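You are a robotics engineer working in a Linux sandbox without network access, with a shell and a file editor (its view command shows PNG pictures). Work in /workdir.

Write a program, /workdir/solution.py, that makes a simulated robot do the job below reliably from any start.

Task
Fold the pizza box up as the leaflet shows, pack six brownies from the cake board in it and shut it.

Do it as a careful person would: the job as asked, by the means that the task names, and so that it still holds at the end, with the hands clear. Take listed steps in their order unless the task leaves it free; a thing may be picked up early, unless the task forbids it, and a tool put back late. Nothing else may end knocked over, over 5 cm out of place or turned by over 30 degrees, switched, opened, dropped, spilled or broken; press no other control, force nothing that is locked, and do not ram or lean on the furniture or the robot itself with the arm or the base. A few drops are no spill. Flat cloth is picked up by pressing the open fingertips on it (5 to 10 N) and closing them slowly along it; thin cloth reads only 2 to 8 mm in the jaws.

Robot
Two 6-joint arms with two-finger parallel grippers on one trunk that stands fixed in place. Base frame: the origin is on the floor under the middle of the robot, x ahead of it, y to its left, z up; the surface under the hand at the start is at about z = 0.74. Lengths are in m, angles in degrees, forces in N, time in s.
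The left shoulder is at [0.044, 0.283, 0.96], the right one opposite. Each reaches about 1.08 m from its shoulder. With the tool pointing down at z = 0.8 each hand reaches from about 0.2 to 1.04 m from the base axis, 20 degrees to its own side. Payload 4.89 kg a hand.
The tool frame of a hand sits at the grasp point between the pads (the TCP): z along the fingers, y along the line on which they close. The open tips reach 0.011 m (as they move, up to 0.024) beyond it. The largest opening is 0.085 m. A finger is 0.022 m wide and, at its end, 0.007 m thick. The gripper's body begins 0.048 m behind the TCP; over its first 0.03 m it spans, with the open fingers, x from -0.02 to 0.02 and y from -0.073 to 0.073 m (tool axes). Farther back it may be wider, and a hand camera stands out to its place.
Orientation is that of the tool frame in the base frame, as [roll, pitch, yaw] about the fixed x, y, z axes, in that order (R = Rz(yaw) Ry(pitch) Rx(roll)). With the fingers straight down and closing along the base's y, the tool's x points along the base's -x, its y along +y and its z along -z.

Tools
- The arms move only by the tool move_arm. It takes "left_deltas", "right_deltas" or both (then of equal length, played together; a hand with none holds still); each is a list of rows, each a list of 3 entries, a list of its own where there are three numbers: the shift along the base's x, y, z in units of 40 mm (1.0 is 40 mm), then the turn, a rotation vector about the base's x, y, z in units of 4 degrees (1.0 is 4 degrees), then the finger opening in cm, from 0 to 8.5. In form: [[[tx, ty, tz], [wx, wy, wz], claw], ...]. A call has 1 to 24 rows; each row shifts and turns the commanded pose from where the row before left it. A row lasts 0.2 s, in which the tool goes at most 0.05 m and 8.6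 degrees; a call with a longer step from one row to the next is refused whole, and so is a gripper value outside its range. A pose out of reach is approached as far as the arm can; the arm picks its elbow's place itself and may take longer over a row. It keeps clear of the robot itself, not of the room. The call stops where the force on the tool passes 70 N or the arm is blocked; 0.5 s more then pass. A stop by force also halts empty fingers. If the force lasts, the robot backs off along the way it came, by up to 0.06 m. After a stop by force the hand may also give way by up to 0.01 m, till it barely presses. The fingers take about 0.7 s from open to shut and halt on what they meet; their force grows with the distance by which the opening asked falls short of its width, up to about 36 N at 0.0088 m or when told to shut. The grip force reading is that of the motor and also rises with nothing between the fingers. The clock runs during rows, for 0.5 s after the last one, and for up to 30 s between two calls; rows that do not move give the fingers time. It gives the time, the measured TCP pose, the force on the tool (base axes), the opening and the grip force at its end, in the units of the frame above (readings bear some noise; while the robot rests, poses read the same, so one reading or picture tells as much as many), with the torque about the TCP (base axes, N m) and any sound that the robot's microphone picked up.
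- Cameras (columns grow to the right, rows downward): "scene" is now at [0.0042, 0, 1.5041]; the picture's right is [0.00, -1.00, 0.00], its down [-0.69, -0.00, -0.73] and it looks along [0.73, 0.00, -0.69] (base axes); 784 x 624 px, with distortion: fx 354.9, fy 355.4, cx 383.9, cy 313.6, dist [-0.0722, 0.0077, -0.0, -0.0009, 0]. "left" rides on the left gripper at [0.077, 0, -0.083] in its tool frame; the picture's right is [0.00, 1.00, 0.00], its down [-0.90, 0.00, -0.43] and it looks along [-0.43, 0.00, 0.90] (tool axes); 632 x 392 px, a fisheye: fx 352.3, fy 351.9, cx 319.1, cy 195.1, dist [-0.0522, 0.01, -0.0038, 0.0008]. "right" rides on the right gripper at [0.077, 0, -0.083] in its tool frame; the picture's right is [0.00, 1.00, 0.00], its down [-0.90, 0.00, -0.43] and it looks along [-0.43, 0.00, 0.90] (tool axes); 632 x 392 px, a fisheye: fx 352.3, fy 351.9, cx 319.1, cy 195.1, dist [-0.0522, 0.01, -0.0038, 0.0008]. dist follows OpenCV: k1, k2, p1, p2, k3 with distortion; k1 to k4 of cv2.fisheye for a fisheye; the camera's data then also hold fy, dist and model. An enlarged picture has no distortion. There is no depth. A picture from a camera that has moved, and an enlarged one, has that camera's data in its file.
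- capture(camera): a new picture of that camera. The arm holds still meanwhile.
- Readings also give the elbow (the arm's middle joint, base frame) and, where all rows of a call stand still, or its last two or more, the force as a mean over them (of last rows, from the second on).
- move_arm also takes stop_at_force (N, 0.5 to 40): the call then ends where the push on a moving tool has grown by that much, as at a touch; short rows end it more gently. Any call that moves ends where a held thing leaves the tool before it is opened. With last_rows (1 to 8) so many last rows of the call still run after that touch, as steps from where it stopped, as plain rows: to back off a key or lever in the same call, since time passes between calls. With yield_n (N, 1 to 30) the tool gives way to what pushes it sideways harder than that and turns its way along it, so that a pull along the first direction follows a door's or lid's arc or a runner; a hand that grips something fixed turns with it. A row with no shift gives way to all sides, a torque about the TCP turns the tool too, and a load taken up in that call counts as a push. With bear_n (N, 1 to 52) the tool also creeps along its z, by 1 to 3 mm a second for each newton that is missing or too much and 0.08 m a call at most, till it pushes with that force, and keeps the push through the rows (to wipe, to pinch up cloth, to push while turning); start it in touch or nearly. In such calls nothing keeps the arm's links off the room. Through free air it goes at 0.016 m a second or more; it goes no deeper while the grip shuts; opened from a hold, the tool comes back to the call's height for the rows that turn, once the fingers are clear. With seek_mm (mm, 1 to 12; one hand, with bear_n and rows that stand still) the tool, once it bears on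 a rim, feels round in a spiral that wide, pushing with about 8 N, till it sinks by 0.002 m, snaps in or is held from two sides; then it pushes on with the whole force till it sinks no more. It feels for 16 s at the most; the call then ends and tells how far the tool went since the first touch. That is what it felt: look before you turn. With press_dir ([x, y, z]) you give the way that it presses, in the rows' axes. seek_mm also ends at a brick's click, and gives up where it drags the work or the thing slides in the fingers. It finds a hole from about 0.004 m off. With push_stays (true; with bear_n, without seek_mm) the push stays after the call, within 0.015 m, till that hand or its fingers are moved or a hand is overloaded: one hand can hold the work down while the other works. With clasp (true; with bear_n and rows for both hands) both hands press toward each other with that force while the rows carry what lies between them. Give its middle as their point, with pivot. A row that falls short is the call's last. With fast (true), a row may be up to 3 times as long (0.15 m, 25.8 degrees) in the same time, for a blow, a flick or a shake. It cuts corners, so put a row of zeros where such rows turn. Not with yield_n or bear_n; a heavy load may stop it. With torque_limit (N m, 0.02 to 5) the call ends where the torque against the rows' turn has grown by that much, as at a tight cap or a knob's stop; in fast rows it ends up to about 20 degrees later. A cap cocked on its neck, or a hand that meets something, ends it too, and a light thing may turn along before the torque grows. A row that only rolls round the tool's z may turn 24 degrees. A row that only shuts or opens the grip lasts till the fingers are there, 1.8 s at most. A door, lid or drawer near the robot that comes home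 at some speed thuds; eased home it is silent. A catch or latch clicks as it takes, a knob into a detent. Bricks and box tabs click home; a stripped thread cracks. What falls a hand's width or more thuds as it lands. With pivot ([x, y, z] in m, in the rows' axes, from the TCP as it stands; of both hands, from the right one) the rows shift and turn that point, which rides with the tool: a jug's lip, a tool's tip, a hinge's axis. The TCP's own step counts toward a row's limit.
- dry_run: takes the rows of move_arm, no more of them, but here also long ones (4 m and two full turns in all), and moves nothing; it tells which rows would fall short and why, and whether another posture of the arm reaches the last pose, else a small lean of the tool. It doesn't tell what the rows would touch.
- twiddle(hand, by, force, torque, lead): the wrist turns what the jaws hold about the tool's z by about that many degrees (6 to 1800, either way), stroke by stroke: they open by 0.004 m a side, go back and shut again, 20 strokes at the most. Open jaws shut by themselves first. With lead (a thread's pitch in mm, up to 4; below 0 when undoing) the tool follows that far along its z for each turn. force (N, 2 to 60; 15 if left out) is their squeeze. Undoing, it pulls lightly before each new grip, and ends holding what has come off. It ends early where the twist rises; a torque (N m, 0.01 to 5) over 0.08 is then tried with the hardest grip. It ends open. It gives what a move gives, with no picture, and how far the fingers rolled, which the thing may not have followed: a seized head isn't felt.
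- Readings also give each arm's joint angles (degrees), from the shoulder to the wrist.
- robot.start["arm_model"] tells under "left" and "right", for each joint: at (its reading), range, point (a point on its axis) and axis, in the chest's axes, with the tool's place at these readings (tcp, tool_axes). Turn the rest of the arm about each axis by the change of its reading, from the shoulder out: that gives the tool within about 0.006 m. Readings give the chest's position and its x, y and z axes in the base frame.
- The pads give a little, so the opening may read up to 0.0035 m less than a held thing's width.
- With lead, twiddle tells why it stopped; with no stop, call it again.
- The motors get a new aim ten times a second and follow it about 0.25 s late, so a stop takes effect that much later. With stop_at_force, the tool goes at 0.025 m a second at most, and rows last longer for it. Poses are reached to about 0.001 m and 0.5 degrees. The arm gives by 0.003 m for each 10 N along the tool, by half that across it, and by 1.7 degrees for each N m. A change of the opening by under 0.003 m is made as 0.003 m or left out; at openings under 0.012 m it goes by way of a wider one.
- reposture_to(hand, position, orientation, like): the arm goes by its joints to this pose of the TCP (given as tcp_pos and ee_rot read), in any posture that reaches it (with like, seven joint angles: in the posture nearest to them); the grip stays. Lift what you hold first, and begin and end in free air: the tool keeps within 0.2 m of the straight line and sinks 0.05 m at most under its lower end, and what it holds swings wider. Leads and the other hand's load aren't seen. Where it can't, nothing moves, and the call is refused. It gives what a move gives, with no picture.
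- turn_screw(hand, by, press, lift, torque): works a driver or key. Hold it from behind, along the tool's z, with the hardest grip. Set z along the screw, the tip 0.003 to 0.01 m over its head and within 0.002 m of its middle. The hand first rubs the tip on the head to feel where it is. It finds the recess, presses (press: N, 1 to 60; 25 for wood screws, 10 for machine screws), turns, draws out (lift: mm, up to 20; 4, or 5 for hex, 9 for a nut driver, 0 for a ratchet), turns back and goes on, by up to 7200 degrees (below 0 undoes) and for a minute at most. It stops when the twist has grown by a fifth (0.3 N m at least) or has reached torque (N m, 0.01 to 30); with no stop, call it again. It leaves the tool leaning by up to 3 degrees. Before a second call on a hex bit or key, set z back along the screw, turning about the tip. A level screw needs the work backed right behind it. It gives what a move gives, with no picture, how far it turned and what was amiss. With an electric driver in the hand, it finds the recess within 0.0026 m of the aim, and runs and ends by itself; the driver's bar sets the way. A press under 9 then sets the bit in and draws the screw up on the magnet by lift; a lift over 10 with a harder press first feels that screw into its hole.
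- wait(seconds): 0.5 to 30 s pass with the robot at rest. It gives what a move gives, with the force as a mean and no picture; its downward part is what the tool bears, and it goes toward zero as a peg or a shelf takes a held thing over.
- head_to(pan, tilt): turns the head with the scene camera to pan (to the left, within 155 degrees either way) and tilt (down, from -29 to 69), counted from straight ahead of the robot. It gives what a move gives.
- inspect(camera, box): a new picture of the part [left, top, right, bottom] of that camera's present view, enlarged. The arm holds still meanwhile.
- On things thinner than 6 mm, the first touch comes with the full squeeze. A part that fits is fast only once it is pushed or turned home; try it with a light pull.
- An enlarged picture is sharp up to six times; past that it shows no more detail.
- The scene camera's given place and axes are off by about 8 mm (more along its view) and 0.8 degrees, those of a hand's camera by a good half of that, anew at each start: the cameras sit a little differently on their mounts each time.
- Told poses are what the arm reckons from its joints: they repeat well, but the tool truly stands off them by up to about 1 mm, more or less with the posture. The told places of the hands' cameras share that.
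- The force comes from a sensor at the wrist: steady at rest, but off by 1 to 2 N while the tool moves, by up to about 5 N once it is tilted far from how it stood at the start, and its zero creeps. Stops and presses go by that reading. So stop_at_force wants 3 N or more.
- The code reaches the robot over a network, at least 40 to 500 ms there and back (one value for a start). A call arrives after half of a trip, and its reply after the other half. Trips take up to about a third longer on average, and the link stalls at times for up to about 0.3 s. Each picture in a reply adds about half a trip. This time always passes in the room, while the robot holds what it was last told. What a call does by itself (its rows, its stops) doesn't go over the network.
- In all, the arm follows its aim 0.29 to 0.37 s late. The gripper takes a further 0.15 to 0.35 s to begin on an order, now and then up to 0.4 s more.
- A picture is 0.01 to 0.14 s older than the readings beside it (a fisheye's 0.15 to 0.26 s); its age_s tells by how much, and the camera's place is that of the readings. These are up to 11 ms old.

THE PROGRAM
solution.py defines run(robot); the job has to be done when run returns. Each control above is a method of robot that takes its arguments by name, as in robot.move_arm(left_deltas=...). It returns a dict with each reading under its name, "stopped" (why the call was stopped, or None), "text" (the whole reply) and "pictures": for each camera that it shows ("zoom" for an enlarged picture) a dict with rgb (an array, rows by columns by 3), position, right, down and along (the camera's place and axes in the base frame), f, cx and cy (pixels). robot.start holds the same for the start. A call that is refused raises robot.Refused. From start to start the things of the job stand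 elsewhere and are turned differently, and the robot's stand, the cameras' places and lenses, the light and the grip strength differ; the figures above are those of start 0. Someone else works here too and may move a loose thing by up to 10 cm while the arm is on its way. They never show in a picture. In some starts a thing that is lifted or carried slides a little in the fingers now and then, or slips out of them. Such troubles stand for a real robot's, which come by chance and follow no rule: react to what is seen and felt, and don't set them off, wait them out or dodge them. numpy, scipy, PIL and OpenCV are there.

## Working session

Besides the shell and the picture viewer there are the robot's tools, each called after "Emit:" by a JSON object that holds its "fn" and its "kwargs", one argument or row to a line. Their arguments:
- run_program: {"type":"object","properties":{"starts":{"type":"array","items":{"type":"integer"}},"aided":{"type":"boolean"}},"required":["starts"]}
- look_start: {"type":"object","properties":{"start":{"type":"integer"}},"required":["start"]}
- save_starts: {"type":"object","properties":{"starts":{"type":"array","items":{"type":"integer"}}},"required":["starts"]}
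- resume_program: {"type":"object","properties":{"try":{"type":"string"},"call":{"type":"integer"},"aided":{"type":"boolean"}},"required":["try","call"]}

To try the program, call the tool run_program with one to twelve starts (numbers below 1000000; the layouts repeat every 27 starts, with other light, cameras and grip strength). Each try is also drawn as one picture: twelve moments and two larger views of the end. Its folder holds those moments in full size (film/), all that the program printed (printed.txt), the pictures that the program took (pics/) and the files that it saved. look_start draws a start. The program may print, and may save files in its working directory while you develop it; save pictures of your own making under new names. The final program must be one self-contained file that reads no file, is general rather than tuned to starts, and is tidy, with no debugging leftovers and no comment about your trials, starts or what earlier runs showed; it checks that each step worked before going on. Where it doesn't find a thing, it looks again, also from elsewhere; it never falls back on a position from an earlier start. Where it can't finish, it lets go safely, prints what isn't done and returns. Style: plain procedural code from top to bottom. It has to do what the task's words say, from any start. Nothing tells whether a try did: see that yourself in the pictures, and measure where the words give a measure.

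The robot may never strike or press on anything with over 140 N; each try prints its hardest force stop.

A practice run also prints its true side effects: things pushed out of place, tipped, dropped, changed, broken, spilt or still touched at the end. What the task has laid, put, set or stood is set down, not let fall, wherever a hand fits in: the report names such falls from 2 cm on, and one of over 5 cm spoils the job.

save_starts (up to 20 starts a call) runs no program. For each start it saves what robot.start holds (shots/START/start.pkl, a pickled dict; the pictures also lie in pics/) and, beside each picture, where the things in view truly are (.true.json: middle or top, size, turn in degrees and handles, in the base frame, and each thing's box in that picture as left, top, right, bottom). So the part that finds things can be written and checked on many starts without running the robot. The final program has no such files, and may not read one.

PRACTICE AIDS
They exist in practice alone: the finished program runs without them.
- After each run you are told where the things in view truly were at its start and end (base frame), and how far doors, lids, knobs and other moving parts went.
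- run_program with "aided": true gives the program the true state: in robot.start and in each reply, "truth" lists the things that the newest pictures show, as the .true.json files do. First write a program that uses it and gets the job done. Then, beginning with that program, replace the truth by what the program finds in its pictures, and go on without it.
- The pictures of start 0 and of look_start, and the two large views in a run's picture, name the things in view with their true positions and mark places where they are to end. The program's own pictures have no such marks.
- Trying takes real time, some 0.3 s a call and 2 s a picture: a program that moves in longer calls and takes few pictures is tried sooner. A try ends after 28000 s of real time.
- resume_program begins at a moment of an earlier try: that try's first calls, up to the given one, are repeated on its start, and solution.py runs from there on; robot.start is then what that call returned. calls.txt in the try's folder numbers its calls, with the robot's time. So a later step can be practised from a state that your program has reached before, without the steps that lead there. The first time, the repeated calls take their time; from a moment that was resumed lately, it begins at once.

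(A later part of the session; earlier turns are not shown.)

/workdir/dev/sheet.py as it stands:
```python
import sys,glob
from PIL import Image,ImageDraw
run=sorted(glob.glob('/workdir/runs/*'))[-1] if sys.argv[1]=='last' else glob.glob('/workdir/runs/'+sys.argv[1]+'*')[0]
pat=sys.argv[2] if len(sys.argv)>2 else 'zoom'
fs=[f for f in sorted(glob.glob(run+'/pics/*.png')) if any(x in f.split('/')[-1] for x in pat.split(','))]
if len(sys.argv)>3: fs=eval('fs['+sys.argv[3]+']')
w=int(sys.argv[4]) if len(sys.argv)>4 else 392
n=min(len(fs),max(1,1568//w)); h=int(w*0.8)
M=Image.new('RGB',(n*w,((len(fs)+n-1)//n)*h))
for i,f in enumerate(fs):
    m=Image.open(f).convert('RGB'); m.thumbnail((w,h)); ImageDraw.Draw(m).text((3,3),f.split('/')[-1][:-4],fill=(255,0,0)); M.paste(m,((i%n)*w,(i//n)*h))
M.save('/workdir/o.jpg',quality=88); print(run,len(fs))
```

Emit:
{"fn": "run_program", "kwargs": {
  "starts": [6,0],
  "aided": true
}}

```text
start 6: the program ran to its end; ended at 599 s after 294 calls; force stops 1, the hardest at 72 N; side effects: none; picture: runs/046_start6/film.png
truly, at the start (base frame, m): pizza box middle [0.77, 0.167, 0.741], turned -30.0 degrees; brownie middle [0.804, -0.132, 0.76], turned -87.0 degrees; pizza box inside top [0.77, 0.168, 0.742], turned -30.0 degrees; brownie middle [0.644, -0.132, 0.76], turned -86.0 degrees; brownie middle [0.724, -0.21, 0.76], turned -91.0 degrees; brownie middle [0.804, -0.21, 0.76], turned -90.0 degrees; brownie middle [0.724, -0.132, 0.76], turned -90.0 degrees; brownie middle [0.644, -0.21, 0.76], turned -92.0 degrees; folded teal t-shirt middle [0.735, -0.399, 0.771], turned -89.0 degrees; folded teal t-shirt middle [0.745, -0.395, 0.75], turned -91.0 degrees; pizza box left side middle [0.663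, 0.228, 0.741], turned to 0.0 degrees (shut 90.0, open 0.0); pizza box left back ear middle [0.719, 0.324, 0.741], turned to 0.0 degrees (shut 90.0, open 0.0); pizza box left front ear middle [0.608, 0.13, 0.741], turned to -0.0 degrees (shut 90.0, open 0.0); pizza box back wall middle [0.825, 0.264, 0.741], turned to -0.0 degrees (shut 90.0, open 0.0); cake board middle [0.724, -0.171, 0.745], turned -90.0 degrees; pizza box front wall middle [0.714, 0.07, 0.741], turned to -0.0 degrees (shut 90.0, open 0.0)
truly, at the end (base frame, m): pizza box middle [0.72, 0.197, 0.741], turned 0.0 degrees; brownie middle [0.804, -0.132, 0.76], turned -87.0 degrees; pizza box inside top [0.72, 0.199, 0.742], turned 0.0 degrees; brownie middle [0.644, -0.132, 0.76], turned -86.0 degrees; brownie middle [0.724, -0.21, 0.76], turned -91.0 degrees; brownie middle [0.804, -0.21, 0.76], turned -90.0 degrees; brownie middle [0.724, -0.132, 0.76], turned -90.0 degrees; brownie middle [0.644, -0.21, 0.76], turned -92.0 degrees; pizza box left lid wing middle [0.607, 0.42, 0.741], turned to 0.0 degrees (shut 90.0, open 0.0); folded teal t-shirt middle [0.735, -0.399, 0.771], turned -89.0 degrees; pizza box lid flap middle [0.72, 0.52, 0.741], turned to 0.0 degrees (shut 90.0, open 0.0); folded teal t-shirt middle [0.745, -0.395, 0.75], turned -91.0 degrees; pizza box lid middle [0.72, 0.417, 0.741], turned to -0.0 degrees (shut 90.0, open 0.0); pizza box left back ear middle [0.652, 0.283, 0.768], turned to 82.7 degrees (shut 90.0, open 0.0); pizza box back wall middle [0.72, 0.309, 0.741], turned to 0.0 degrees (shut 90.0, open 0.0); pizza box right lid wing middle [0.833, 0.42, 0.741], turned to 0.0 degrees (shut 90.0, open 0.0)
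truly, parts that move: pizza box left side turns from 90 (shut) to 0 (open) degrees: 0 at the start, 0 to 159.9 on the way, 89.6 at the end; pizza box left back ear turns from 90 (shut) to 0 (open) degrees: 0 at the start, -68.6 to 158 on the way, 82.7 at the end; pizza box left front ear turns from 90 (shut) to 0 (open) degrees: -0 at the start, -68.7 to 157.3 on the way, 89.6 at the end; pizza box back wall turns from 90 (shut) to 0 (open) degrees: -0 at the start, -1 to 0.3 on the way, 0 at the end; pizza box front wall turns from 90 (shut) to 0 (open) degrees: -0 at the start, -1.3 to 91.1 on the way, 89.5 at the end; pizza box left lid wing turns from 90 (shut) to 0 (open) degrees: 0 at the start, 0 to 0 on the way, 0 at the end; pizza box wall top turns from 90 (shut) to 0 (open) degrees: -0 at the start, -0.1 to 93.1 on the way, 92 at the end; pizza box inner wall turns from 90 (shut) to 0 (open) degrees: -0 at the start, -0 to 116.2 on the way, 87.3 at the end
Stopped because the tabs of the inner wall do not click into their slots. Not done: rolling the front wall over, tucking in the back ears, raising the lid, folding in the wings, folding in the flap, bringing the box to the board, packing the brownies, tucking in the wings, shutting the lid.

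start 0: the program ran to its end; ended at 700 s after 375 calls; force stops 1, the hardest at 71 N; side effects: none; picture: runs/046_start0/film.png
truly, at the start (base frame, m): pizza box middle [0.789, 0.133, 0.741], turned -18.0 degrees; brownie middle [0.786, -0.272, 0.76], turned -98.0 degrees; pizza box inside top [0.789, 0.134, 0.742], turned -18.0 degrees; brownie middle [0.795, -0.195, 0.76], turned -97.0 degrees; brownie middle [0.716, -0.185, 0.76], turned -93.0 degrees; brownie middle [0.874, -0.204, 0.76], turned -93.0 degrees; brownie middle [0.706, -0.263, 0.76], turned -99.0 degrees; brownie middle [0.865, -0.282, 0.76], turned -97.0 degrees; pizza box left side middle [0.672, 0.171, 0.741], turned to 0.0 degrees (shut 90.0, open 0.0); pizza box left back ear middle [0.707, 0.277, 0.741], turned to 0.0 degrees (shut 90.0, open 0.0); pizza box left front ear middle [0.638, 0.064, 0.741], turned to -0.0 degrees (shut 90.0, open 0.0); pizza box back wall middle [0.824, 0.239, 0.741], turned to -0.0 degrees (shut 90.0, open 0.0); pizza box left lid wing middle [0.751, 0.38, 0.741], turned to 0.0 degrees (shut 90.0, open 0.0); folded teal t-shirt middle [0.785, -0.449, 0.771], turned -89.0 degrees; pizza box front wall middle [0.754, 0.026, 0.741], turned to -0.0 degrees (shut 90.0, open 0.0); folded teal t-shirt middle [0.795, -0.445, 0.75], turned -91.0 degrees
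truly, at the end (base frame, m): pizza box middle [0.706, 0.189, 0.741], turned 6.0 degrees; brownie middle [0.786, -0.272, 0.76], turned -98.0 degrees; pizza box inside top [0.706, 0.191, 0.743], turned 6.0 degrees; brownie middle [0.795, -0.195, 0.76], turned -97.0 degrees; brownie middle [0.716, -0.185, 0.76], turned -93.0 degrees; brownie middle [0.874, -0.204, 0.76], turned -93.0 degrees; brownie middle [0.706, -0.263, 0.76], turned -99.0 degrees; brownie middle [0.865, -0.282, 0.76], turned -97.0 degrees; pizza box lid flap middle [0.674, 0.51, 0.741], turned to 0.0 degrees (shut 90.0, open 0.0); pizza box left lid wing middle [0.572, 0.4, 0.741], turned to 0.0 degrees (shut 90.0, open 0.0); pizza box lid middle [0.684, 0.408, 0.741], turned to 0.0 degrees (shut 90.0, open 0.0); folded teal t-shirt middle [0.785, -0.449, 0.771], turned -89.0 degrees; folded teal t-shirt middle [0.795, -0.445, 0.75], turned -91.0 degrees; pizza box left back ear middle [0.63, 0.269, 0.768], turned to 82.3 degrees (shut 90.0, open 0.0); pizza box right lid wing middle [0.796, 0.423, 0.741], turned to 0.0 degrees (shut 90.0, open 0.0); pizza box back wall middle [0.695, 0.301, 0.741], turned to -0.0 degrees (shut 90.0, open 0.0)
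truly, parts that move: pizza box left side turns from 90 (shut) to 0 (open) degrees: 0 at the start, -0.1 to 151.9 on the way, 89.5 at the end; pizza box left back ear turns from 90 (shut) to 0 (open) degrees: 0 at the start, -39.1 to 158.6 on the way, 82.3 at the end; pizza box left front ear turns from 90 (shut) to 0 (open) degrees: -0 at the start, -39.2 to 157.8 on the way, 89.6 at the end; pizza box back wall turns from 90 (shut) to 0 (open) degrees: -0 at the start, -0.4 to 0.2 on the way, -0 at the end; pizza box left lid wing turns from 90 (shut) to 0 (open) degrees: 0 at the start, 0 to 0 on the way, 0 at the end; pizza box front wall turns from 90 (shut) to 0 (open) degrees: -0 at the start, -0.9 to 90.6 on the way, 89.5 at the end; pizza box wall top turns from 90 (shut) to 0 (open) degrees: -0 at the start, -0.1 to 92.6 on the way, 91.5 at the end; pizza box inner wall turns from 90 (shut) to 0 (open) degrees: -0 at the start, -0 to 114.7 on the way, 87.7 at the end
Stopped because the tabs of the inner wall do not click into their slots. Not done: rolling the front wall over, tucking in the back ears, raising the lid, folding in the wings, folding in the flap, bringing the box to the board, packing the brownies, tucking in the wings, shutting the lid.
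```

```bash
cd /workdir && ./g 046 '^STEP|^FAIL|^END|NOMATCH|Error|heard'; grep -E "roll_front|heard" runs/046_start6/log.txt | sed -E 's/ +/ /g; s/\[ /[/g; s/ \]/]/g' | cut -c1-190 | head -34
```

```text
== runs/046_start0
STEP 0 find_blank () call 16 t26 (0.788 0.133 -18.0) box(0.5 0.2 0.0) 
STEP 1 find_board () call 18 t26 (0.788 0.133 -18.0) box(0.5 0.2 0.0) 
STEP 2 place_blank () call 36 t59 (0.706 0.178 3.2) box(1.0 -0.3 -0.2) 
STEP 3 fold_side (-1,) call 114 t183 (0.706 0.178 3.2) box(3.7 -0.6 -1.2) lbe=-22 lfe=-22 ls=80
STEP 4 fold_side (1,) call 164 t264 (0.709 0.178 1.7) box(-0.3 0.3 0.3) lfe=-22 ls=80 rbe=-31 rfe=-31 rs=82
STEP 5 fold_ear (-1, 1) call 179 t298 (0.709 0.178 2.1) box(-0.9 0.8 0.9) lbe=83 lfe=-22 ls=81 rfe=-31
STEP 6 fold_ear (1, 1) call 188 t322 (0.707 0.179 2.8) box(0.8 -0.2 0.2) lfe=-22 rbe=83 rfe=-30 rs=82
STEP 7 fold_ear (-1, -1) call 197 t345 (0.707 0.179 3.0) box(-2.3 0.3 1.0) lbe=83 lfe=82 ls=81 rfe=-30 rs=82
STEP 8 fold_ear (1, -1) call 206 t369 (0.704 0.179 3.6) box(-2.8 -0.1 1.4) lfe=82 ls=81 rbe=83 rfe=82 rs=83
FAIL 9 lift_front () 0 call 229 the front wall does not come up | lbe=82 lfe=82 ls=81 rfe=82 rs=83 box(1.2 -0.3 0.5)
FAIL 9 lift_front () 1 call 253 the front wall does not come up | fw=2 lbe=82 lfe=82 ls=81 rfe=82 rs=83 box(1.5 -0.3 0.3)
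STEP 9 lift_front () call 279 t498 (0.702 0.179 5.0) box(1.7 0.6 1.0) fw=40 lbe=82 lfe=82 ls=80 rfe=82 rs=81
STEP 10 bend_inner_wall () call 293 t527 (0.702 0.179 5.6) box(2.6 0.5 0.4) iw=46 lbe=82 lfe=82 ls=80 rbe=83 rs=81
 heard: click, click
FAIL 11 roll_front () 0 call 312 the arm was stopped: stopped in row 3 (left hand): the force on the tool passed its limit at 71 N (the readings are from after the stop) (hand on the other arm); the commanded p
FAIL 11 roll_front () 1 call 344 the tabs of the inner wall do not click into their slots | lbe=82 box(0.8 0.4 0.2)
FAIL 11 roll_front () 2 call 373 the tabs of the inner wall do not click into their slots | lbe=82 box(0.9 0.1 0.3)
STEP 11 roll_front () call 375 t700 (0.705 0.189 5.7) box(0.9 0.1 0.3) lbe=82
END fw=90 iw=88 lbe=82 lfe=90 ls=90 rbe=82 rfe=90 rs=90 wt=92 [([35, -467, 20], 0), ([51, -391, 20], 0), ([-26, -373, 20], 0), ([129, -408, 20], 0), ([-44, -450, 20], 0), ([112, -484, 20], 0)]
== runs/046_start6
STEP 0 find_blank () call 16 t24 (0.770 0.166 -30.0) box(-0.7 1.0 0.0) 
STEP 1 find_board () call 18 t24 (0.770 0.166 -30.0) box(-0.7 1.0 0.0) 
STEP 2 place_blank () call 27 t46 (0.708 0.186 1.5) box(-0.4 0.7 0.5) 
STEP 3 fold_side (-1,) call 71 t126 (0.708 0.187 1.5) box(0.6 0.5 -0.5) lbe=-34 lfe=-34 ls=84
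STEP 4 fold_side (1,) call 108 t194 (0.710 0.186 1.0) box(-0.9 1.0 -0.0) lfe=-34 ls=84 rbe=-33 rfe=-33 rs=83
STEP 5 fold_ear (-1, 1) call 123 t230 (0.710 0.186 1.2) box(-0.9 1.7 0.8) lbe=83 lfe=-33 ls=82 rfe=-33
STEP 6 fold_ear (1, 1) call 132 t254 (0.710 0.187 1.4) box(1.9 1.2 -0.4) lfe=-33 rbe=83 rfe=-33 rs=82
STEP 7 fold_ear (-1, -1) call 141 t278 (0.712 0.187 0.8) box(-0.4 0.5 0.2) lbe=83 lfe=82 ls=82 rfe=-33
STEP 8 fold_ear (1, -1) call 150 t303 (0.712 0.186 0.7) box(4.2 -0.4 -0.7) lfe=82 ls=82 rfe=82 rs=84
FAIL 9 lift_front () 0 call 171 the front wall does not come up | lfe=82 ls=82 rbe=83 rfe=82 rs=84 box(0.6 1.2 0.6)
STEP 9 lift_front () call 199 t394 (0.716 0.185 -0.4) box(0.7 1.7 0.4) fw=40 lbe=83 lfe=82 ls=81 rfe=82 rs=82
STEP 10 bend_inner_wall () call 213 t424 (0.717 0.186 -0.1) box(1.0 1.5 0.1) iw=46 lbe=83 lfe=82 ls=81 rbe=83 rs=82
 heard: click, click
FAIL 11 roll_front () 0 call 232 the arm was stopped: stopped in row 3 (right hand): the force on the tool passed its limit at 72 N (the readings are from after the stop) (hand on the other arm); the commanded 
FAIL 11 roll_front () 1 call 263 the tabs of the inner wall do not click into their slots | rbe=83 box(-0.0 1.3 0.1)
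FAIL 11 roll_front () 2 call 292 the tabs of the inner wall do not click into their slots | rbe=83 box(-0.2 1.8 0.2)
STEP 11 roll_front () call 294 t599 (0.720 0.195 -0.2) box(-0.2 1.8 0.2) lbe=83
END fw=90 iw=87 lbe=83 lfe=90 ls=90 rbe=83 rfe=90 rs=90 wt=92 [([85, -327, 20], 0), ([-75, -327, 20], 0), ([6, -405, 20], 0), ([86, -405, 20], 0), ([5, -327, 20], 0), ([-74, -405, 20], 0)]
 m 214 roll_front:807 r[2.4 -175.4 34.7] F[0.9 -0.9 0.] w0.0 fw=31 iw=46 lbe=83 ls=81 rbe=83 rs=82 box(1.0 1.5 0.1)
 m 215 roll_front:808 r[2.3 -98.3 83.3] F[1.9 -2.2 -0.2] w0.0 iw=46 lbe=83 rbe=83 box(1.0 1.5 0.1)
 m 216 roll_front:809/bear r[2.4 -98.2 80.9] F[-2.8 -2.1 19.6] w0.0 iw=59 lbe=83 rbe=83 wt=4 box(1.0 1.5 0.1)
 m 217 roll_front:810/rise l[-0.8 35.1 137.3] F[0.5 0.4 -0.4] w0.0 OFF13 iw=59 lbe=83 rbe=83 rs=80 wt=4 box(1.0 1.5 0.1)
 m 218 roll_front:810/rise l[-0.3 35. 149.9] F[0.7 0.9 -0.5] w0.0 iw=59 lbe=83 rbe=83 rs=80 wt=4 box(1.0 1.5 0.1)
 LOOK 219 roll_front:812/look ok box(-0.9 1.1 0.2) sd 0.4 0.2 0.1 front=88 | true iw=59 lbe=83 rbe=83 rs=80 wt=4
 m 220 roll_front:820 l[0.1 -44.2 137.9] F[0.6 1.2 -0.4] w0.0 iw=59 ls=80 rbe=83 rs=80 wt=4 box(-0.9 1.1 0.2)
 m 221 roll_front:822 l[0.1 -34.2 76.] F[-7.4 0.9 33.4] w0.0 OFF15 iw=96 lfe=94 ls=81 rbe=83 rfe=95 rs=82 wt=6 box(0.1 1.1 0.2)
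 m 222 roll_front:822 l[0.5 -37.8 56.3] F[-2.6 5.6 13.4] w0.0 OFF6 iw=110 ls=84 rbe=83 rs=84 wt=18 box(0.1 1.1 0.2)
 m 223 roll_front:822 l[0.7 -41.1 51.4] F[-4.1 12.5 20.4] w0.0 OFF11 iw=112 ls=85 rbe=83 rs=85 wt=30 box(0.1 1.1 0.2)
 m 224 roll_front:822 l[1. -45.7 46.5] F[-2.5 12.7 18.9] w0.0 OFF10 iw=112 ls=86 rbe=83 rs=86 wt=42 box(0.1 1.1 0.2)
 m 225 roll_front:822 l[1.5 -51.7 38.7] F[2. 9.3 6.8] w0.0 OFF6 iw=114 rbe=83 wt=58 box(0.1 0.1 0.2)
 m 226 roll_front:822 l[1.2 -56.3 35.6] F[2.1 7.6 2.8] w0.0 iw=116 rbe=83 wt=64 box(0.1 0.1 0.2)
 m 227 roll_front:824/bear l[1.2 -56.7 35.6] F[2.3 7.8 2.2] w0.0 iw=116 rbe=83 wt=64 box(0.1 0.1 0.2)
 m 228 roll_front:829 r[2.2 -92.3 77.6] F[-2.1 -2.3 26.3] w0.0 iw=104 rbe=83 wt=76 box(0.1 0.1 0.2)
 heard: click, click
 m 229 roll_front:829 r[2.3 -85.4 78.6] F[-4.7 -4.9 34.5] w0.0 iw=94 rbe=83 wt=87 box(0.1 0.1 0.2)
 m 230 roll_front:829 r[2.4 -85.4 78.3] F[-9. -8.7 49.5] w0.0 rbe=83 box(0.1 0.1 0.2)
 m 231 roll_front:833/shift l[-4.8 -39. 38.2] F[8.4 -23.8 -56.] w0.0 OFF29 lbe=83 box(-1.0 10.1 0.2)
 m 232 roll_front:834/rise l[-3.8 -37.6 115.8] F[0.2 1.1 -2.5] w0.0 r[2.2 -72.6 159.6] F[1. -1. 1.8] w0.0 STOP stopped in row 3 (right hand): the force on the tool passed lbe=83 box(-1.0 10.
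FAIL 11 roll_front () 0 call 232 the arm was stopped: stopped in row 3 (right hand): the force on the tool passed its limit at 72 N (the readings are from after the stop) (hand on the other 
 m 235 roll_front:797/pin_floor l[-0.1 33.2 111.1] F[0.8 0.5 0.1] w0.0 lbe=83 rbe=83 box(-1.0 10.1 0.2)
 LOOK 236 roll_front:797/pin_floor ok box(-0.4 1.4 -0.1) sd 0.4 0.2 0.1 front=90 | true lbe=83 rbe=83
 m 237 roll_front:797/pin_floor l[0.4 34.7 109.6] F[0.9 0.3 -0.1] w0.0 lbe=83 rbe=83 box(-0.4 1.4 -0.1)
 LOOK 238 roll_front:797/pin_floor ok box(-0.4 1.4 -0.0) sd 0.4 0.2 0.1 front=90 | true lbe=83 rbe=83
 m 239 roll_front:797/pin_floor l[0.5 34.7 109.6] F[0.7 0.5 -0.1] w0.0 lbe=83 rbe=83 box(-0.4 1.4 -0.0)
 m 240 roll_front:797/pin_floor l[0.7 34.6 39.5] F[1. 0.9 0.] w0.0 lbe=83 rbe=83 box(-0.4 1.4 -0.0)
 m 241 roll_front:797/pin_floor l[0.6 34.7 24.5] F[0.7 0.5 1.5] w0.0 STOP stopped in row 10 (left hand): the force on the tool changed lbe=83 rbe=83 box(-0.4 1.4 -0.0)
 m 242 roll_front:797/pin_floor l[0.5 34.8 23.5] F[-6.6 -0.8 29.4] w0.0 lbe=83 rbe=83 box(-0.4 1.4 -0.0)
 LOOK 243 roll_front:797/pin_floor ok box(-0.4 1.5 0.0) sd 0.4 0.2 0.1 front=90 | true lbe=83 rbe=83
 m 244 roll_front:807 r[-2.2 -177.5 34.7] F[1.6 -1. 0.1] w0.0 lbe=83 rbe=83 box(0.6 1.5 0.0)
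 m 245 roll_front:808 r[-2.3 -100.6 83.7] F[1.2 -1.2 -0.4] w0.0 lbe=83 rbe=83 box(0.6 1.5 0.0)
 m 246 roll_front:809/bear r[-2.4 -100.8 72.5] F[-1.9 -1.2 19.6] w0.0 lbe=83 rbe=83 box(0.6 1.5 0.0)
 m 247 roll_front:810/rise l[-0.3 35. 137.] F[0.5 0.7 -0.2] w0.0 OFF13 lbe=83 rbe=83 box(0.6 1.5 0.0)
```

```bash
cd /workdir && cp solution.py /tmp/keep.py && cat > solution.py <<'E'
def run(robot):
    r=robot.wait(seconds=0.5); print(r['text'])
    robot.inspect(camera='scene',box=[200,130,520,386])
    robot.inspect(camera='scene',box=[290,230,450,358])
E
grep -E "lift_front" runs/046_start0/log.txt | sed -E 's/ +/ /g; s/\[ /[/g; s/ \]/]/g; s/l[bf]e=[-0-9]* //g; s/r[bf]e=[-0-9]* //g' | grep -E "arc|seat|FAIL" | cut -c1-120; grep -E "fold_side" runs/046_start0/log.txt | sed -E 's/ +/ /g; s/\[ /[/g; s/ \]/]/g' | grep -vE "settle" | cut -c1-130 | sed -n 8,50p
```

```text
 m 216 lift_front:751/seat r[-108.6 -186. 27.9] F[0.1 1.3 0.] w0.0 ls=81 rs=83 box(1.2 -0.3 0.5)
 m 217 lift_front:751/seat r[-108.4 -185. 28.6] F[0.3 1.2 -0.2] w0.0 ls=81 rs=83 box(1.2 -0.3 0.5)
 m 218 lift_front:751/seat r[-108.1 -184.9 28.3] F[0.4 1.6 -0.7] w0.0 ls=81 rs=83 box(1.2 -0.3 0.5)
 m 219 lift_front:751/seat r[-108. -184.5 24.] F[-0.2 1. 0.9] w0.0 STOP stopped in row 5 (right hand): the force on the 
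 m 220 lift_front:751/seat r[-108. -184.5 24.] F[-0.1 1.1 0.8] w0.0 ls=81 rs=83 box(1.2 -0.3 0.5)
 m 221 lift_front:751/seat r[-106.6 -185.7 24.3] F[0.2 1.3 -0.1] w0.0 ls=81 rs=83 box(1.2 -0.3 0.5)
 m 222 lift_front:751/seat r[-107.4 -184.6 23.8] F[0.4 1. 0.3] w0.0 ls=81 rs=83 box(1.2 -0.3 0.5)
 m 223 lift_front:751/seat r[-107.4 -184.7 23.8] F[0.4 0.8 0.4] w0.0 ls=81 rs=83 box(1.2 -0.3 0.5)
 m 224 lift_front:751/seat r[-106.8 -185.8 24.9] F[0.5 1.7 0.2] w0.0 ls=81 rs=83 box(1.2 -0.3 0.5)
 m 225 lift_front:751/seat r[-101. -184.9 24.6] F[-6.1 0.3 1.4] w0.0 ls=81 rs=83 box(1.2 -0.3 0.5)
 m 226 lift_front:753/arc r[-80.8 -162.1 88.9] F[0.2 0.8 -0.4] w0.0 ls=81 rs=83 box(2.2 -0.3 0.5)
FAIL 9 lift_front () 0 call 229 the front wall does not come up | ls=81 rs=83 box(1.2 -0.3 0.5)
 m 240 lift_front:751/seat r[-108.2 -186. 28.9] F[0.1 1.6 0.1] w0.0 ls=81 rs=83 box(0.5 -0.3 0.3)
 m 241 lift_front:751/seat r[-108.1 -184.8 28.5] F[0.2 1.8 -0.2] w0.0 ls=81 rs=83 box(0.5 -0.3 0.3)
 m 242 lift_front:751/seat r[-108.3 -184.6 24.] F[-0.1 1.3 1.4] w0.0 STOP stopped in row 5 (right hand): the force on th
 m 243 lift_front:751/seat r[-106.8 -185.7 24.] F[0. 1.5 0.4] w0.0 ls=81 rs=83 box(1.5 -0.3 0.3)
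 m 244 lift_front:751/seat r[-107.7 -184.3 24.5] F[0.5 1.3 0.3] w0.0 ls=81 rs=83 box(1.5 -0.3 0.3)
 m 245 lift_front:751/seat r[-106.9 -185.3 23.7] F[-0. 0.8 0.3] w0.0 ls=81 rs=83 box(1.5 -0.3 0.3)
 m 246 lift_front:751/seat r[-106.9 -185.3 23.7] F[-0. 0.9 0.5] w0.0 ls=81 rs=83 box(1.5 -0.3 0.3)
 m 247 lift_front:751/seat r[-107.5 -185.3 24.8] F[0.2 1.2 0.4] w0.0 ls=81 rs=83 box(1.5 -0.3 0.3)
 m 248 lift_front:751/seat r[-101.5 -184.9 24.2] F[-3.6 1. 0.6] w0.0 ls=81 rs=83 box(1.5 -0.3 0.3)
 m 249 lift_front:751/seat r[-101.3 -184.9 24.1] F[-5.9 0.9 0.7] w0.0 ls=81 rs=83 box(1.5 -0.3 0.3)
 m 250 lift_front:753/arc r[-87.5 -161.8 89.1] F[-0.4 0.8 -0.2] w0.0 fw=2 ls=81 rs=83 box(2.5 -0.4 0.3)
FAIL 9 lift_front () 1 call 253 the front wall does not come up | fw=2 ls=81 rs=83 box(1.5 -0.3 0.3)
 m 264 lift_front:751/seat r[-108.4 -185.6 29.5] F[0.4 1.2 0.] w0.0 fw=2 ls=81 rs=83 box(0.6 -0.3 -0.0)
 m 265 lift_front:751/seat r[-108.4 -184.4 28.2] F[-0.3 1.4 0.8] w0.0 fw=2 ls=81 rs=83 box(0.6 -0.3 -0.0)
 m 266 lift_front:751/seat r[-108.4 -184.4 28.1] F[-0.2 1.5 0.5] w0.0 fw=2 ls=81 rs=83 box(0.6 -0.3 -0.0)
 m 267 lift_front:751/seat r[-108. -185.4 27.7] F[-0.6 1.4 0.] w0.0 fw=2 ls=81 rs=83 box(0.6 -0.3 -0.0)
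 m 268 lift_front:751/seat r[-108.5 -185.6 28.5] F[-0.3 1.6 0.1] w0.0 fw=2 ls=81 rs=83 box(0.6 -0.3 -0.0)
 m 269 lift_front:751/seat r[-108.1 -185.3 23.7] F[0.2 1.4 0.8] w0.0 fw=2 ls=81 rs=83 box(0.6 -0.3 -0.0)
 m 270 lift_front:751/seat r[-106.7 -185. 24.] F[0.1 1.2 0.9] w0.0 fw=2 ls=81 rs=83 box(0.6 -0.3 -0.0)
 m 271 lift_front:751/seat r[-107.5 -185.2 24.3] F[0.3 0.8 -0.1] w0.0 fw=2 ls=81 rs=83 box(0.6 -0.3 -0.0)
 m 272 lift_front:751/seat r[-101.5 -185.6 24.] F[-2.7 1.5 0.4] w0.0 fw=2 ls=81 rs=83 box(0.6 -0.3 -0.0)
 m 273 lift_front:751/seat r[-100.6 -185.8 24.] F[-7.1 0. 1.2] w0.0 fw=2 ls=81 rs=83 box(1.6 -0.4 -0.0)
 m 274 lift_front:751/seat r[-100.1 -186.1 24.] F[-7.9 0.6 1.5] w0.0 fw=2 ls=81 rs=83 box(1.6 -0.4 -0.0)
 m 275 lift_front:753/arc r[-97.2 -162.3 85.9] F[-5.9 0.9 -2.9] w0.0 fw=38 iw=3 ls=81 rs=83 wt=4 box(2.6 -0.5 1.0)
 m 276 lift_front:755/arc r[-98. -90.5 121.4] F[-8.5 -0.5 -1.8] w0.0 fw=87 iw=3 ls=80 rs=81 wt=4 box(2.6 -0.5 1.0)
 m 44 fold_side:684 l[-165. 39.2 35.7] F[-0.3 0.4 0.3] w0.0 box(0.8 -0.5 -0.2)
 m 45 fold_side:686/seat l[-164.9 40.3 29.1] F[-0.4 0.2 -0.3] w0.0 box(0.8 -0.5 -0.2)
 m 46 fold_side:686/seat l[-165. 39. 28.3] F[-0.3 0.3 -0.4] w0.0 box(0.8 -0.5 -0.2)
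 m 47 fold_side:686/seat l[-164.3 40.4 27.6] F[-0.2 0.4 -0.2] w0.0 box(0.8 -0.5 -0.2)
 m 48 fold_side:686/seat l[-165.6 40.4 28.5] F[-0.3 0.1 -0.4] w0.0 box(0.8 -0.5 -0.2)
 m 49 fold_side:686/seat l[-165.1 40.3 28.] F[-0.1 0.4 0.] w0.0 box(0.8 -0.5 -0.2)
 m 50 fold_side:686/seat l[-164.5 40. 23.5] F[-0.6 0.2 0.2] w0.0 box(0.8 -0.5 -0.2)
 m 51 fold_side:686/seat l[-163.6 40.1 24.3] F[-0.4 0.4 0.3] w0.0 box(0.8 -0.5 -0.2)
 m 52 fold_side:686/seat l[-163.7 40.1 24.3] F[-0.4 0.2 0.2] w0.0 box(0.8 -0.5 -0.2)
 m 53 fold_side:686/seat l[-158.6 39.8 24.2] F[-4. 0.6 0.1] w0.0 box(0.8 -0.5 -0.2)
 m 54 fold_side:686/seat l[-157.5 40.2 24.] F[-6.8 0.7 0.8] w0.0 box(1.7 -0.5 -0.2)
 m 55 fold_side:686/seat l[-157.2 40.3 24.] F[-8.5 3. 1.5] w0.0 box(1.7 -0.5 -0.2)
 m 56 fold_side:687/arc l[-148.8 39.8 48.3] F[-0.5 0.3 0.] w0.0 box(1.7 -0.5 -0.2)
 m 57 fold_side:689 l[-165.9 40. 47.5] F[-0.4 0.5 -0.3] w0.0 box(1.7 -0.5 -0.2)
 m 58 fold_side:686/seat l[-164.9 39.9 27.8] F[-0.6 0.2 -0.2] w0.0 box(1.7 -0.5 -0.2)
 m 59 fold_side:686/seat l[-164.9 39.8 28.] F[-0.5 0.2 0.] w0.0 box(2.7 -0.6 -0.2)
 m 60 fold_side:686/seat l[-164.5 39.6 23.7] F[-0.5 0.2 0.3] w0.0 box(2.7 -0.6 -0.2)
 m 61 fold_side:686/seat l[-163.8 39.7 24.5] F[-0.5 -0.1 0.] w0.0 box(2.7 -0.6 -0.2)
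 m 62 fold_side:686/seat l[-156.9 40. 24.] F[-0.8 0.4 0.] w0.0 box(2.7 -0.6 -0.2)
 m 63 fold_side:686/seat l[-156.6 40. 24.2] F[-6.2 0. 0.4] w0.0 box(2.7 -0.6 -0.2)
 m 64 fold_side:686/seat l[-156. 40.3 24.3] F[-7.9 0.6 0.7] w0.0 box(2.7 -0.6 -0.2)
 m 65 fold_side:686/seat l[-155.9 40.4 24.3] F[-7.8 0.5 0.8] w0.0 box(2.7 -0.6 -0.2)
 m 66 fold_side:686/seat l[-155.7 40.4 24.3] F[-9.6 2.8 1.4] w0.0 box(2.7 -0.6 -0.2)
 m 67 fold_side:687/arc l[-146. 40.3 48.4] F[-0.2 0.7 -0.6] w0.0 box(3.7 -0.6 -1.2)
 m 68 fold_side:689 l[-165.9 40.2 48.6] F[-0.3 0.4 -0.1] w0.0 box(3.7 -0.6 -1.2)
 m 69 fold_side:686/seat l[-164.5 40.3 28.8] F[-0.4 0.4 0.] w0.0 box(3.7 -0.6 -1.2)
 m 70 fold_side:686/seat l[-165. 40.1 28.3] F[0.1 0.3 -0.1] w0.0 box(3.7 -0.6 -1.2)
 m 71 fold_side:686/seat l[-165.1 40.1 22.5] F[-0.4 0.6 0.4] w0.0 box(3.7 -0.6 -1.2)
 m 72 fold_side:686/seat l[-164.5 39.8 24.] F[-0.3 0.6 0.1] w0.0 box(3.7 -0.6 -1.2)
 m 73 fold_side:686/seat l[-163.8 40.3 24.4] F[-0.3 0.4 0.] w0.0 box(3.7 -0.6 -1.2)
 m 74 fold_side:686/seat l[-156.6 40.4 24.3] F[-0.4 0.5 -0.4] w0.0 box(3.7 -0.6 -1.2)
 m 75 fold_side:686/seat l[-154.8 40.4 24.1] F[-1.3 0.3 -0.6] w0.0 box(3.7 -0.6 -1.2)
 m 76 fold_side:686/seat l[-154.5 40.5 24.2] F[-7.8 0.3 2.4] w0.0 box(3.7 -0.6 -1.2)
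 m 77 fold_side:686/seat l[-154.5 40.5 24.2] F[-7.7 0.3 2.8] w0.0 box(3.7 -0.6 -1.2)
 m 78 fold_side:686/seat l[-154.4 40.4 24.3] F[-11. 2.8 1.5] w0.0 box(3.7 -0.6 -1.2)
 m 79 fold_side:687/arc l[-145.1 40. 47.7] F[-0.2 0.4 -0.2] w0.0 box(4.7 -0.7 -1.2)
 m 80 fold_side:689 l[-165.2 40.2 48.3] F[-0.1 0.4 -0.3] w0.0 box(4.7 -0.7 -1.2)
 m 81 fold_side:686/seat l[-164.7 40.3 27.8] F[-0.4 0.5 0.3] w0.0 box(4.7 -0.7 -1.2)
 m 82 fold_side:686/seat l[-164.7 40.3 28.] F[-0.3 0.4 0.2] w0.0 box(4.7 -0.7 -1.2)
 m 83 fold_side:686/seat l[-164.9 39.1 28.4] F[-0.3 0.4 -0.1] w0.0 box(4.7 -0.7 -1.2)
 m 84 fold_side:686/seat l[-165.6 40.1 28.7] F[-0.2 0.3 0.] w0.0 box(4.7 -0.7 -1.2)
 m 85 fold_side:686/seat l[-165. 40.1 28.2] F[-0.3 0.9 -0.1] w0.0 box(4.7 -0.7 -1.2)
 m 86 fold_side:686/seat l[-164.6 40.1 23.2] F[-0.2 0.8 0.1] w0.0 box(4.7 -0.7 -1.2)
```

Emit:
{"fn": "resume_program", "kwargs": {
  "try": "046_start6",
  "call": 230
}}

```text
start 6: the program ran to its end; ended at 464 s after 3 calls; force stops 0; side effects: bake box roll is still touched; bake box inner is still touched; picture: runs/047_start6/film.png
truly, at the start (base frame, m): pizza box middle [0.77, 0.167, 0.741], turned -30.0 degrees; brownie middle [0.804, -0.132, 0.76], turned -87.0 degrees; pizza box inside top [0.77, 0.168, 0.742], turned -30.0 degrees; brownie middle [0.644, -0.132, 0.76], turned -86.0 degrees; brownie middle [0.724, -0.21, 0.76], turned -91.0 degrees; brownie middle [0.804, -0.21, 0.76], turned -90.0 degrees; brownie middle [0.724, -0.132, 0.76], turned -90.0 degrees; brownie middle [0.644, -0.21, 0.76], turned -92.0 degrees; folded teal t-shirt middle [0.735, -0.399, 0.771], turned -89.0 degrees; folded teal t-shirt middle [0.745, -0.395, 0.75], turned -91.0 degrees;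 pizza box left side middle [0.663, 0.228, 0.741], turned to 0.0 degrees (shut 90.0, open 0.0); pizza box left back ear middle [0.719, 0.324, 0.741], turned to 0.0 degrees (shut 90.0, open 0.0); pizza box left front ear middle [0.608, 0.13, 0.741], turned to -0.0 degrees (shut 90.0, open 0.0); pizza box back wall middle [0.825, 0.264, 0.741], turned to -0.0 degrees (shut 90.0, open 0.0); cake board middle [0.724, -0.171, 0.745], turned -90.0 degrees; pizza box front wall middle [0.714, 0.07, 0.741], turned to -0.0 degrees (shut 90.0, open 0.0)
truly, at the end (base frame, m): pizza box middle [0.719, 0.186, 0.741], turned 0.0 degrees; brownie middle [0.804, -0.132, 0.76], turned -87.0 degrees; pizza box inside top [0.719, 0.187, 0.742], turned 0.0 degrees; brownie middle [0.644, -0.132, 0.76], turned -86.0 degrees; brownie middle [0.724, -0.21, 0.76], turned -91.0 degrees; brownie middle [0.804, -0.21, 0.76], turned -90.0 degrees; brownie middle [0.724, -0.132, 0.76], turned -90.0 degrees; brownie middle [0.644, -0.21, 0.76], turned -92.0 degrees; pizza box inner wall middle [0.719, 0.106, 0.768], turned to 89.8 degrees (shut 90.0, open 0.0); pizza box wall top middle [0.719, 0.103, 0.794], turned to 90.7 degrees (shut 90.0, open 0.0); pizza box front wall middle [0.719, 0.1, 0.768], turned to 90.5 degrees (shut 90.0, open 0.0); pizza box right front ear middle [0.786, 0.103, 0.768], turned to 90.0 degrees (shut 90.0, open 0.0); pizza box left front ear middle [0.652, 0.103, 0.768], turned to 90.0 degrees (shut 90.0, open 0.0); pizza box right side middle [0.815, 0.186, 0.768], turned to 89.3 degrees (shut 90.0, open 0.0); pizza box left side middle [0.622, 0.186, 0.768], turned to 89.3 degrees (shut 90.0, open 0.0); pizza box right back ear middle [0.787, 0.272, 0.768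], turned to 83.3 degrees (shut 90.0, open 0.0)
truly, parts that move: pizza box left side turns from 90 (shut) to 0 (open) degrees: 0 at the start, 0 to 159.9 on the way, 89.3 at the end; pizza box left back ear turns from 90 (shut) to 0 (open) degrees: 0 at the start, -68.6 to 158 on the way, 82.8 at the end; pizza box left front ear turns from 90 (shut) to 0 (open) degrees: -0 at the start, -68.7 to 157.3 on the way, 90 at the end; pizza box back wall turns from 90 (shut) to 0 (open) degrees: -0 at the start, -1 to 0.3 on the way, 0 at the end; pizza box front wall turns from 90 (shut) to 0 (open) degrees: -0 at the start, -1.3 to 91.1 on the way, 90.5 at the end; pizza box left lid wing turns from 90 (shut) to 0 (open) degrees: 0 at the start, 0 to 0 on the way, 0 at the end; pizza box wall top turns from 90 (shut) to 0 (open) degrees: -0 at the start, -0.1 to 90.7 on the way, 90.7 at the end; pizza box inner wall turns from 90 (shut) to 0 (open) degrees: -0 at the start, -0 to 116.2 on the way, 89.8 at the end
clock: 462.7
left_tcp_pos: [0.7196, 0.1293, 0.7733]
left_ee_rot: [-179.8, 34.4, 90.1]
left_ft_force: [4.6, 8.3, 0.3]
left_mean force: [4.88, 8.36, 0.21]
left_still pressing with: 8
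left_moment: [0.05, 0.11, 0.02]
left_grip_width: 0.0
left_finger_force: 10.2
left_joint angles: [1.7, 45.1, 0.0, 92.5, 138.6, 55.6, -87.9]
left_elbow: [0.361, 0.404, 1.26]
right_tcp_pos: [0.7213, 0.1006, 0.8181]
right_ee_rot: [-180.0, 0.0, -90.4]
right_ft_force: [-9.1, -8.3, 49.4]
right_mean force: [-9.13, -8.54, 49.34]
right_still pressing with: 50
right_moment: [0.25, 0.19, 0.03]
right_grip_width: 0.0
right_finger_force: 10.1
right_joint angles: [29.0, 58.0, 0.0, 50.7, 108.6, 90.0, -60.6]
right_elbow: [0.3721, -0.239, 1.1851]
chest position: [-0.001, -0.0002, 0.9601]
chest axes: [[1.0, 0.0, 0.0012], [0.0, 1.0, 0.0002], [-0.0012, -0.0002, 1.0]]
head pan, tilt: [7.9, 44.1]
```

```bash
cd /workdir && python3 dev/sheet.py last zoom : 784
```

```text
/workdir/runs/047_start6 2
```

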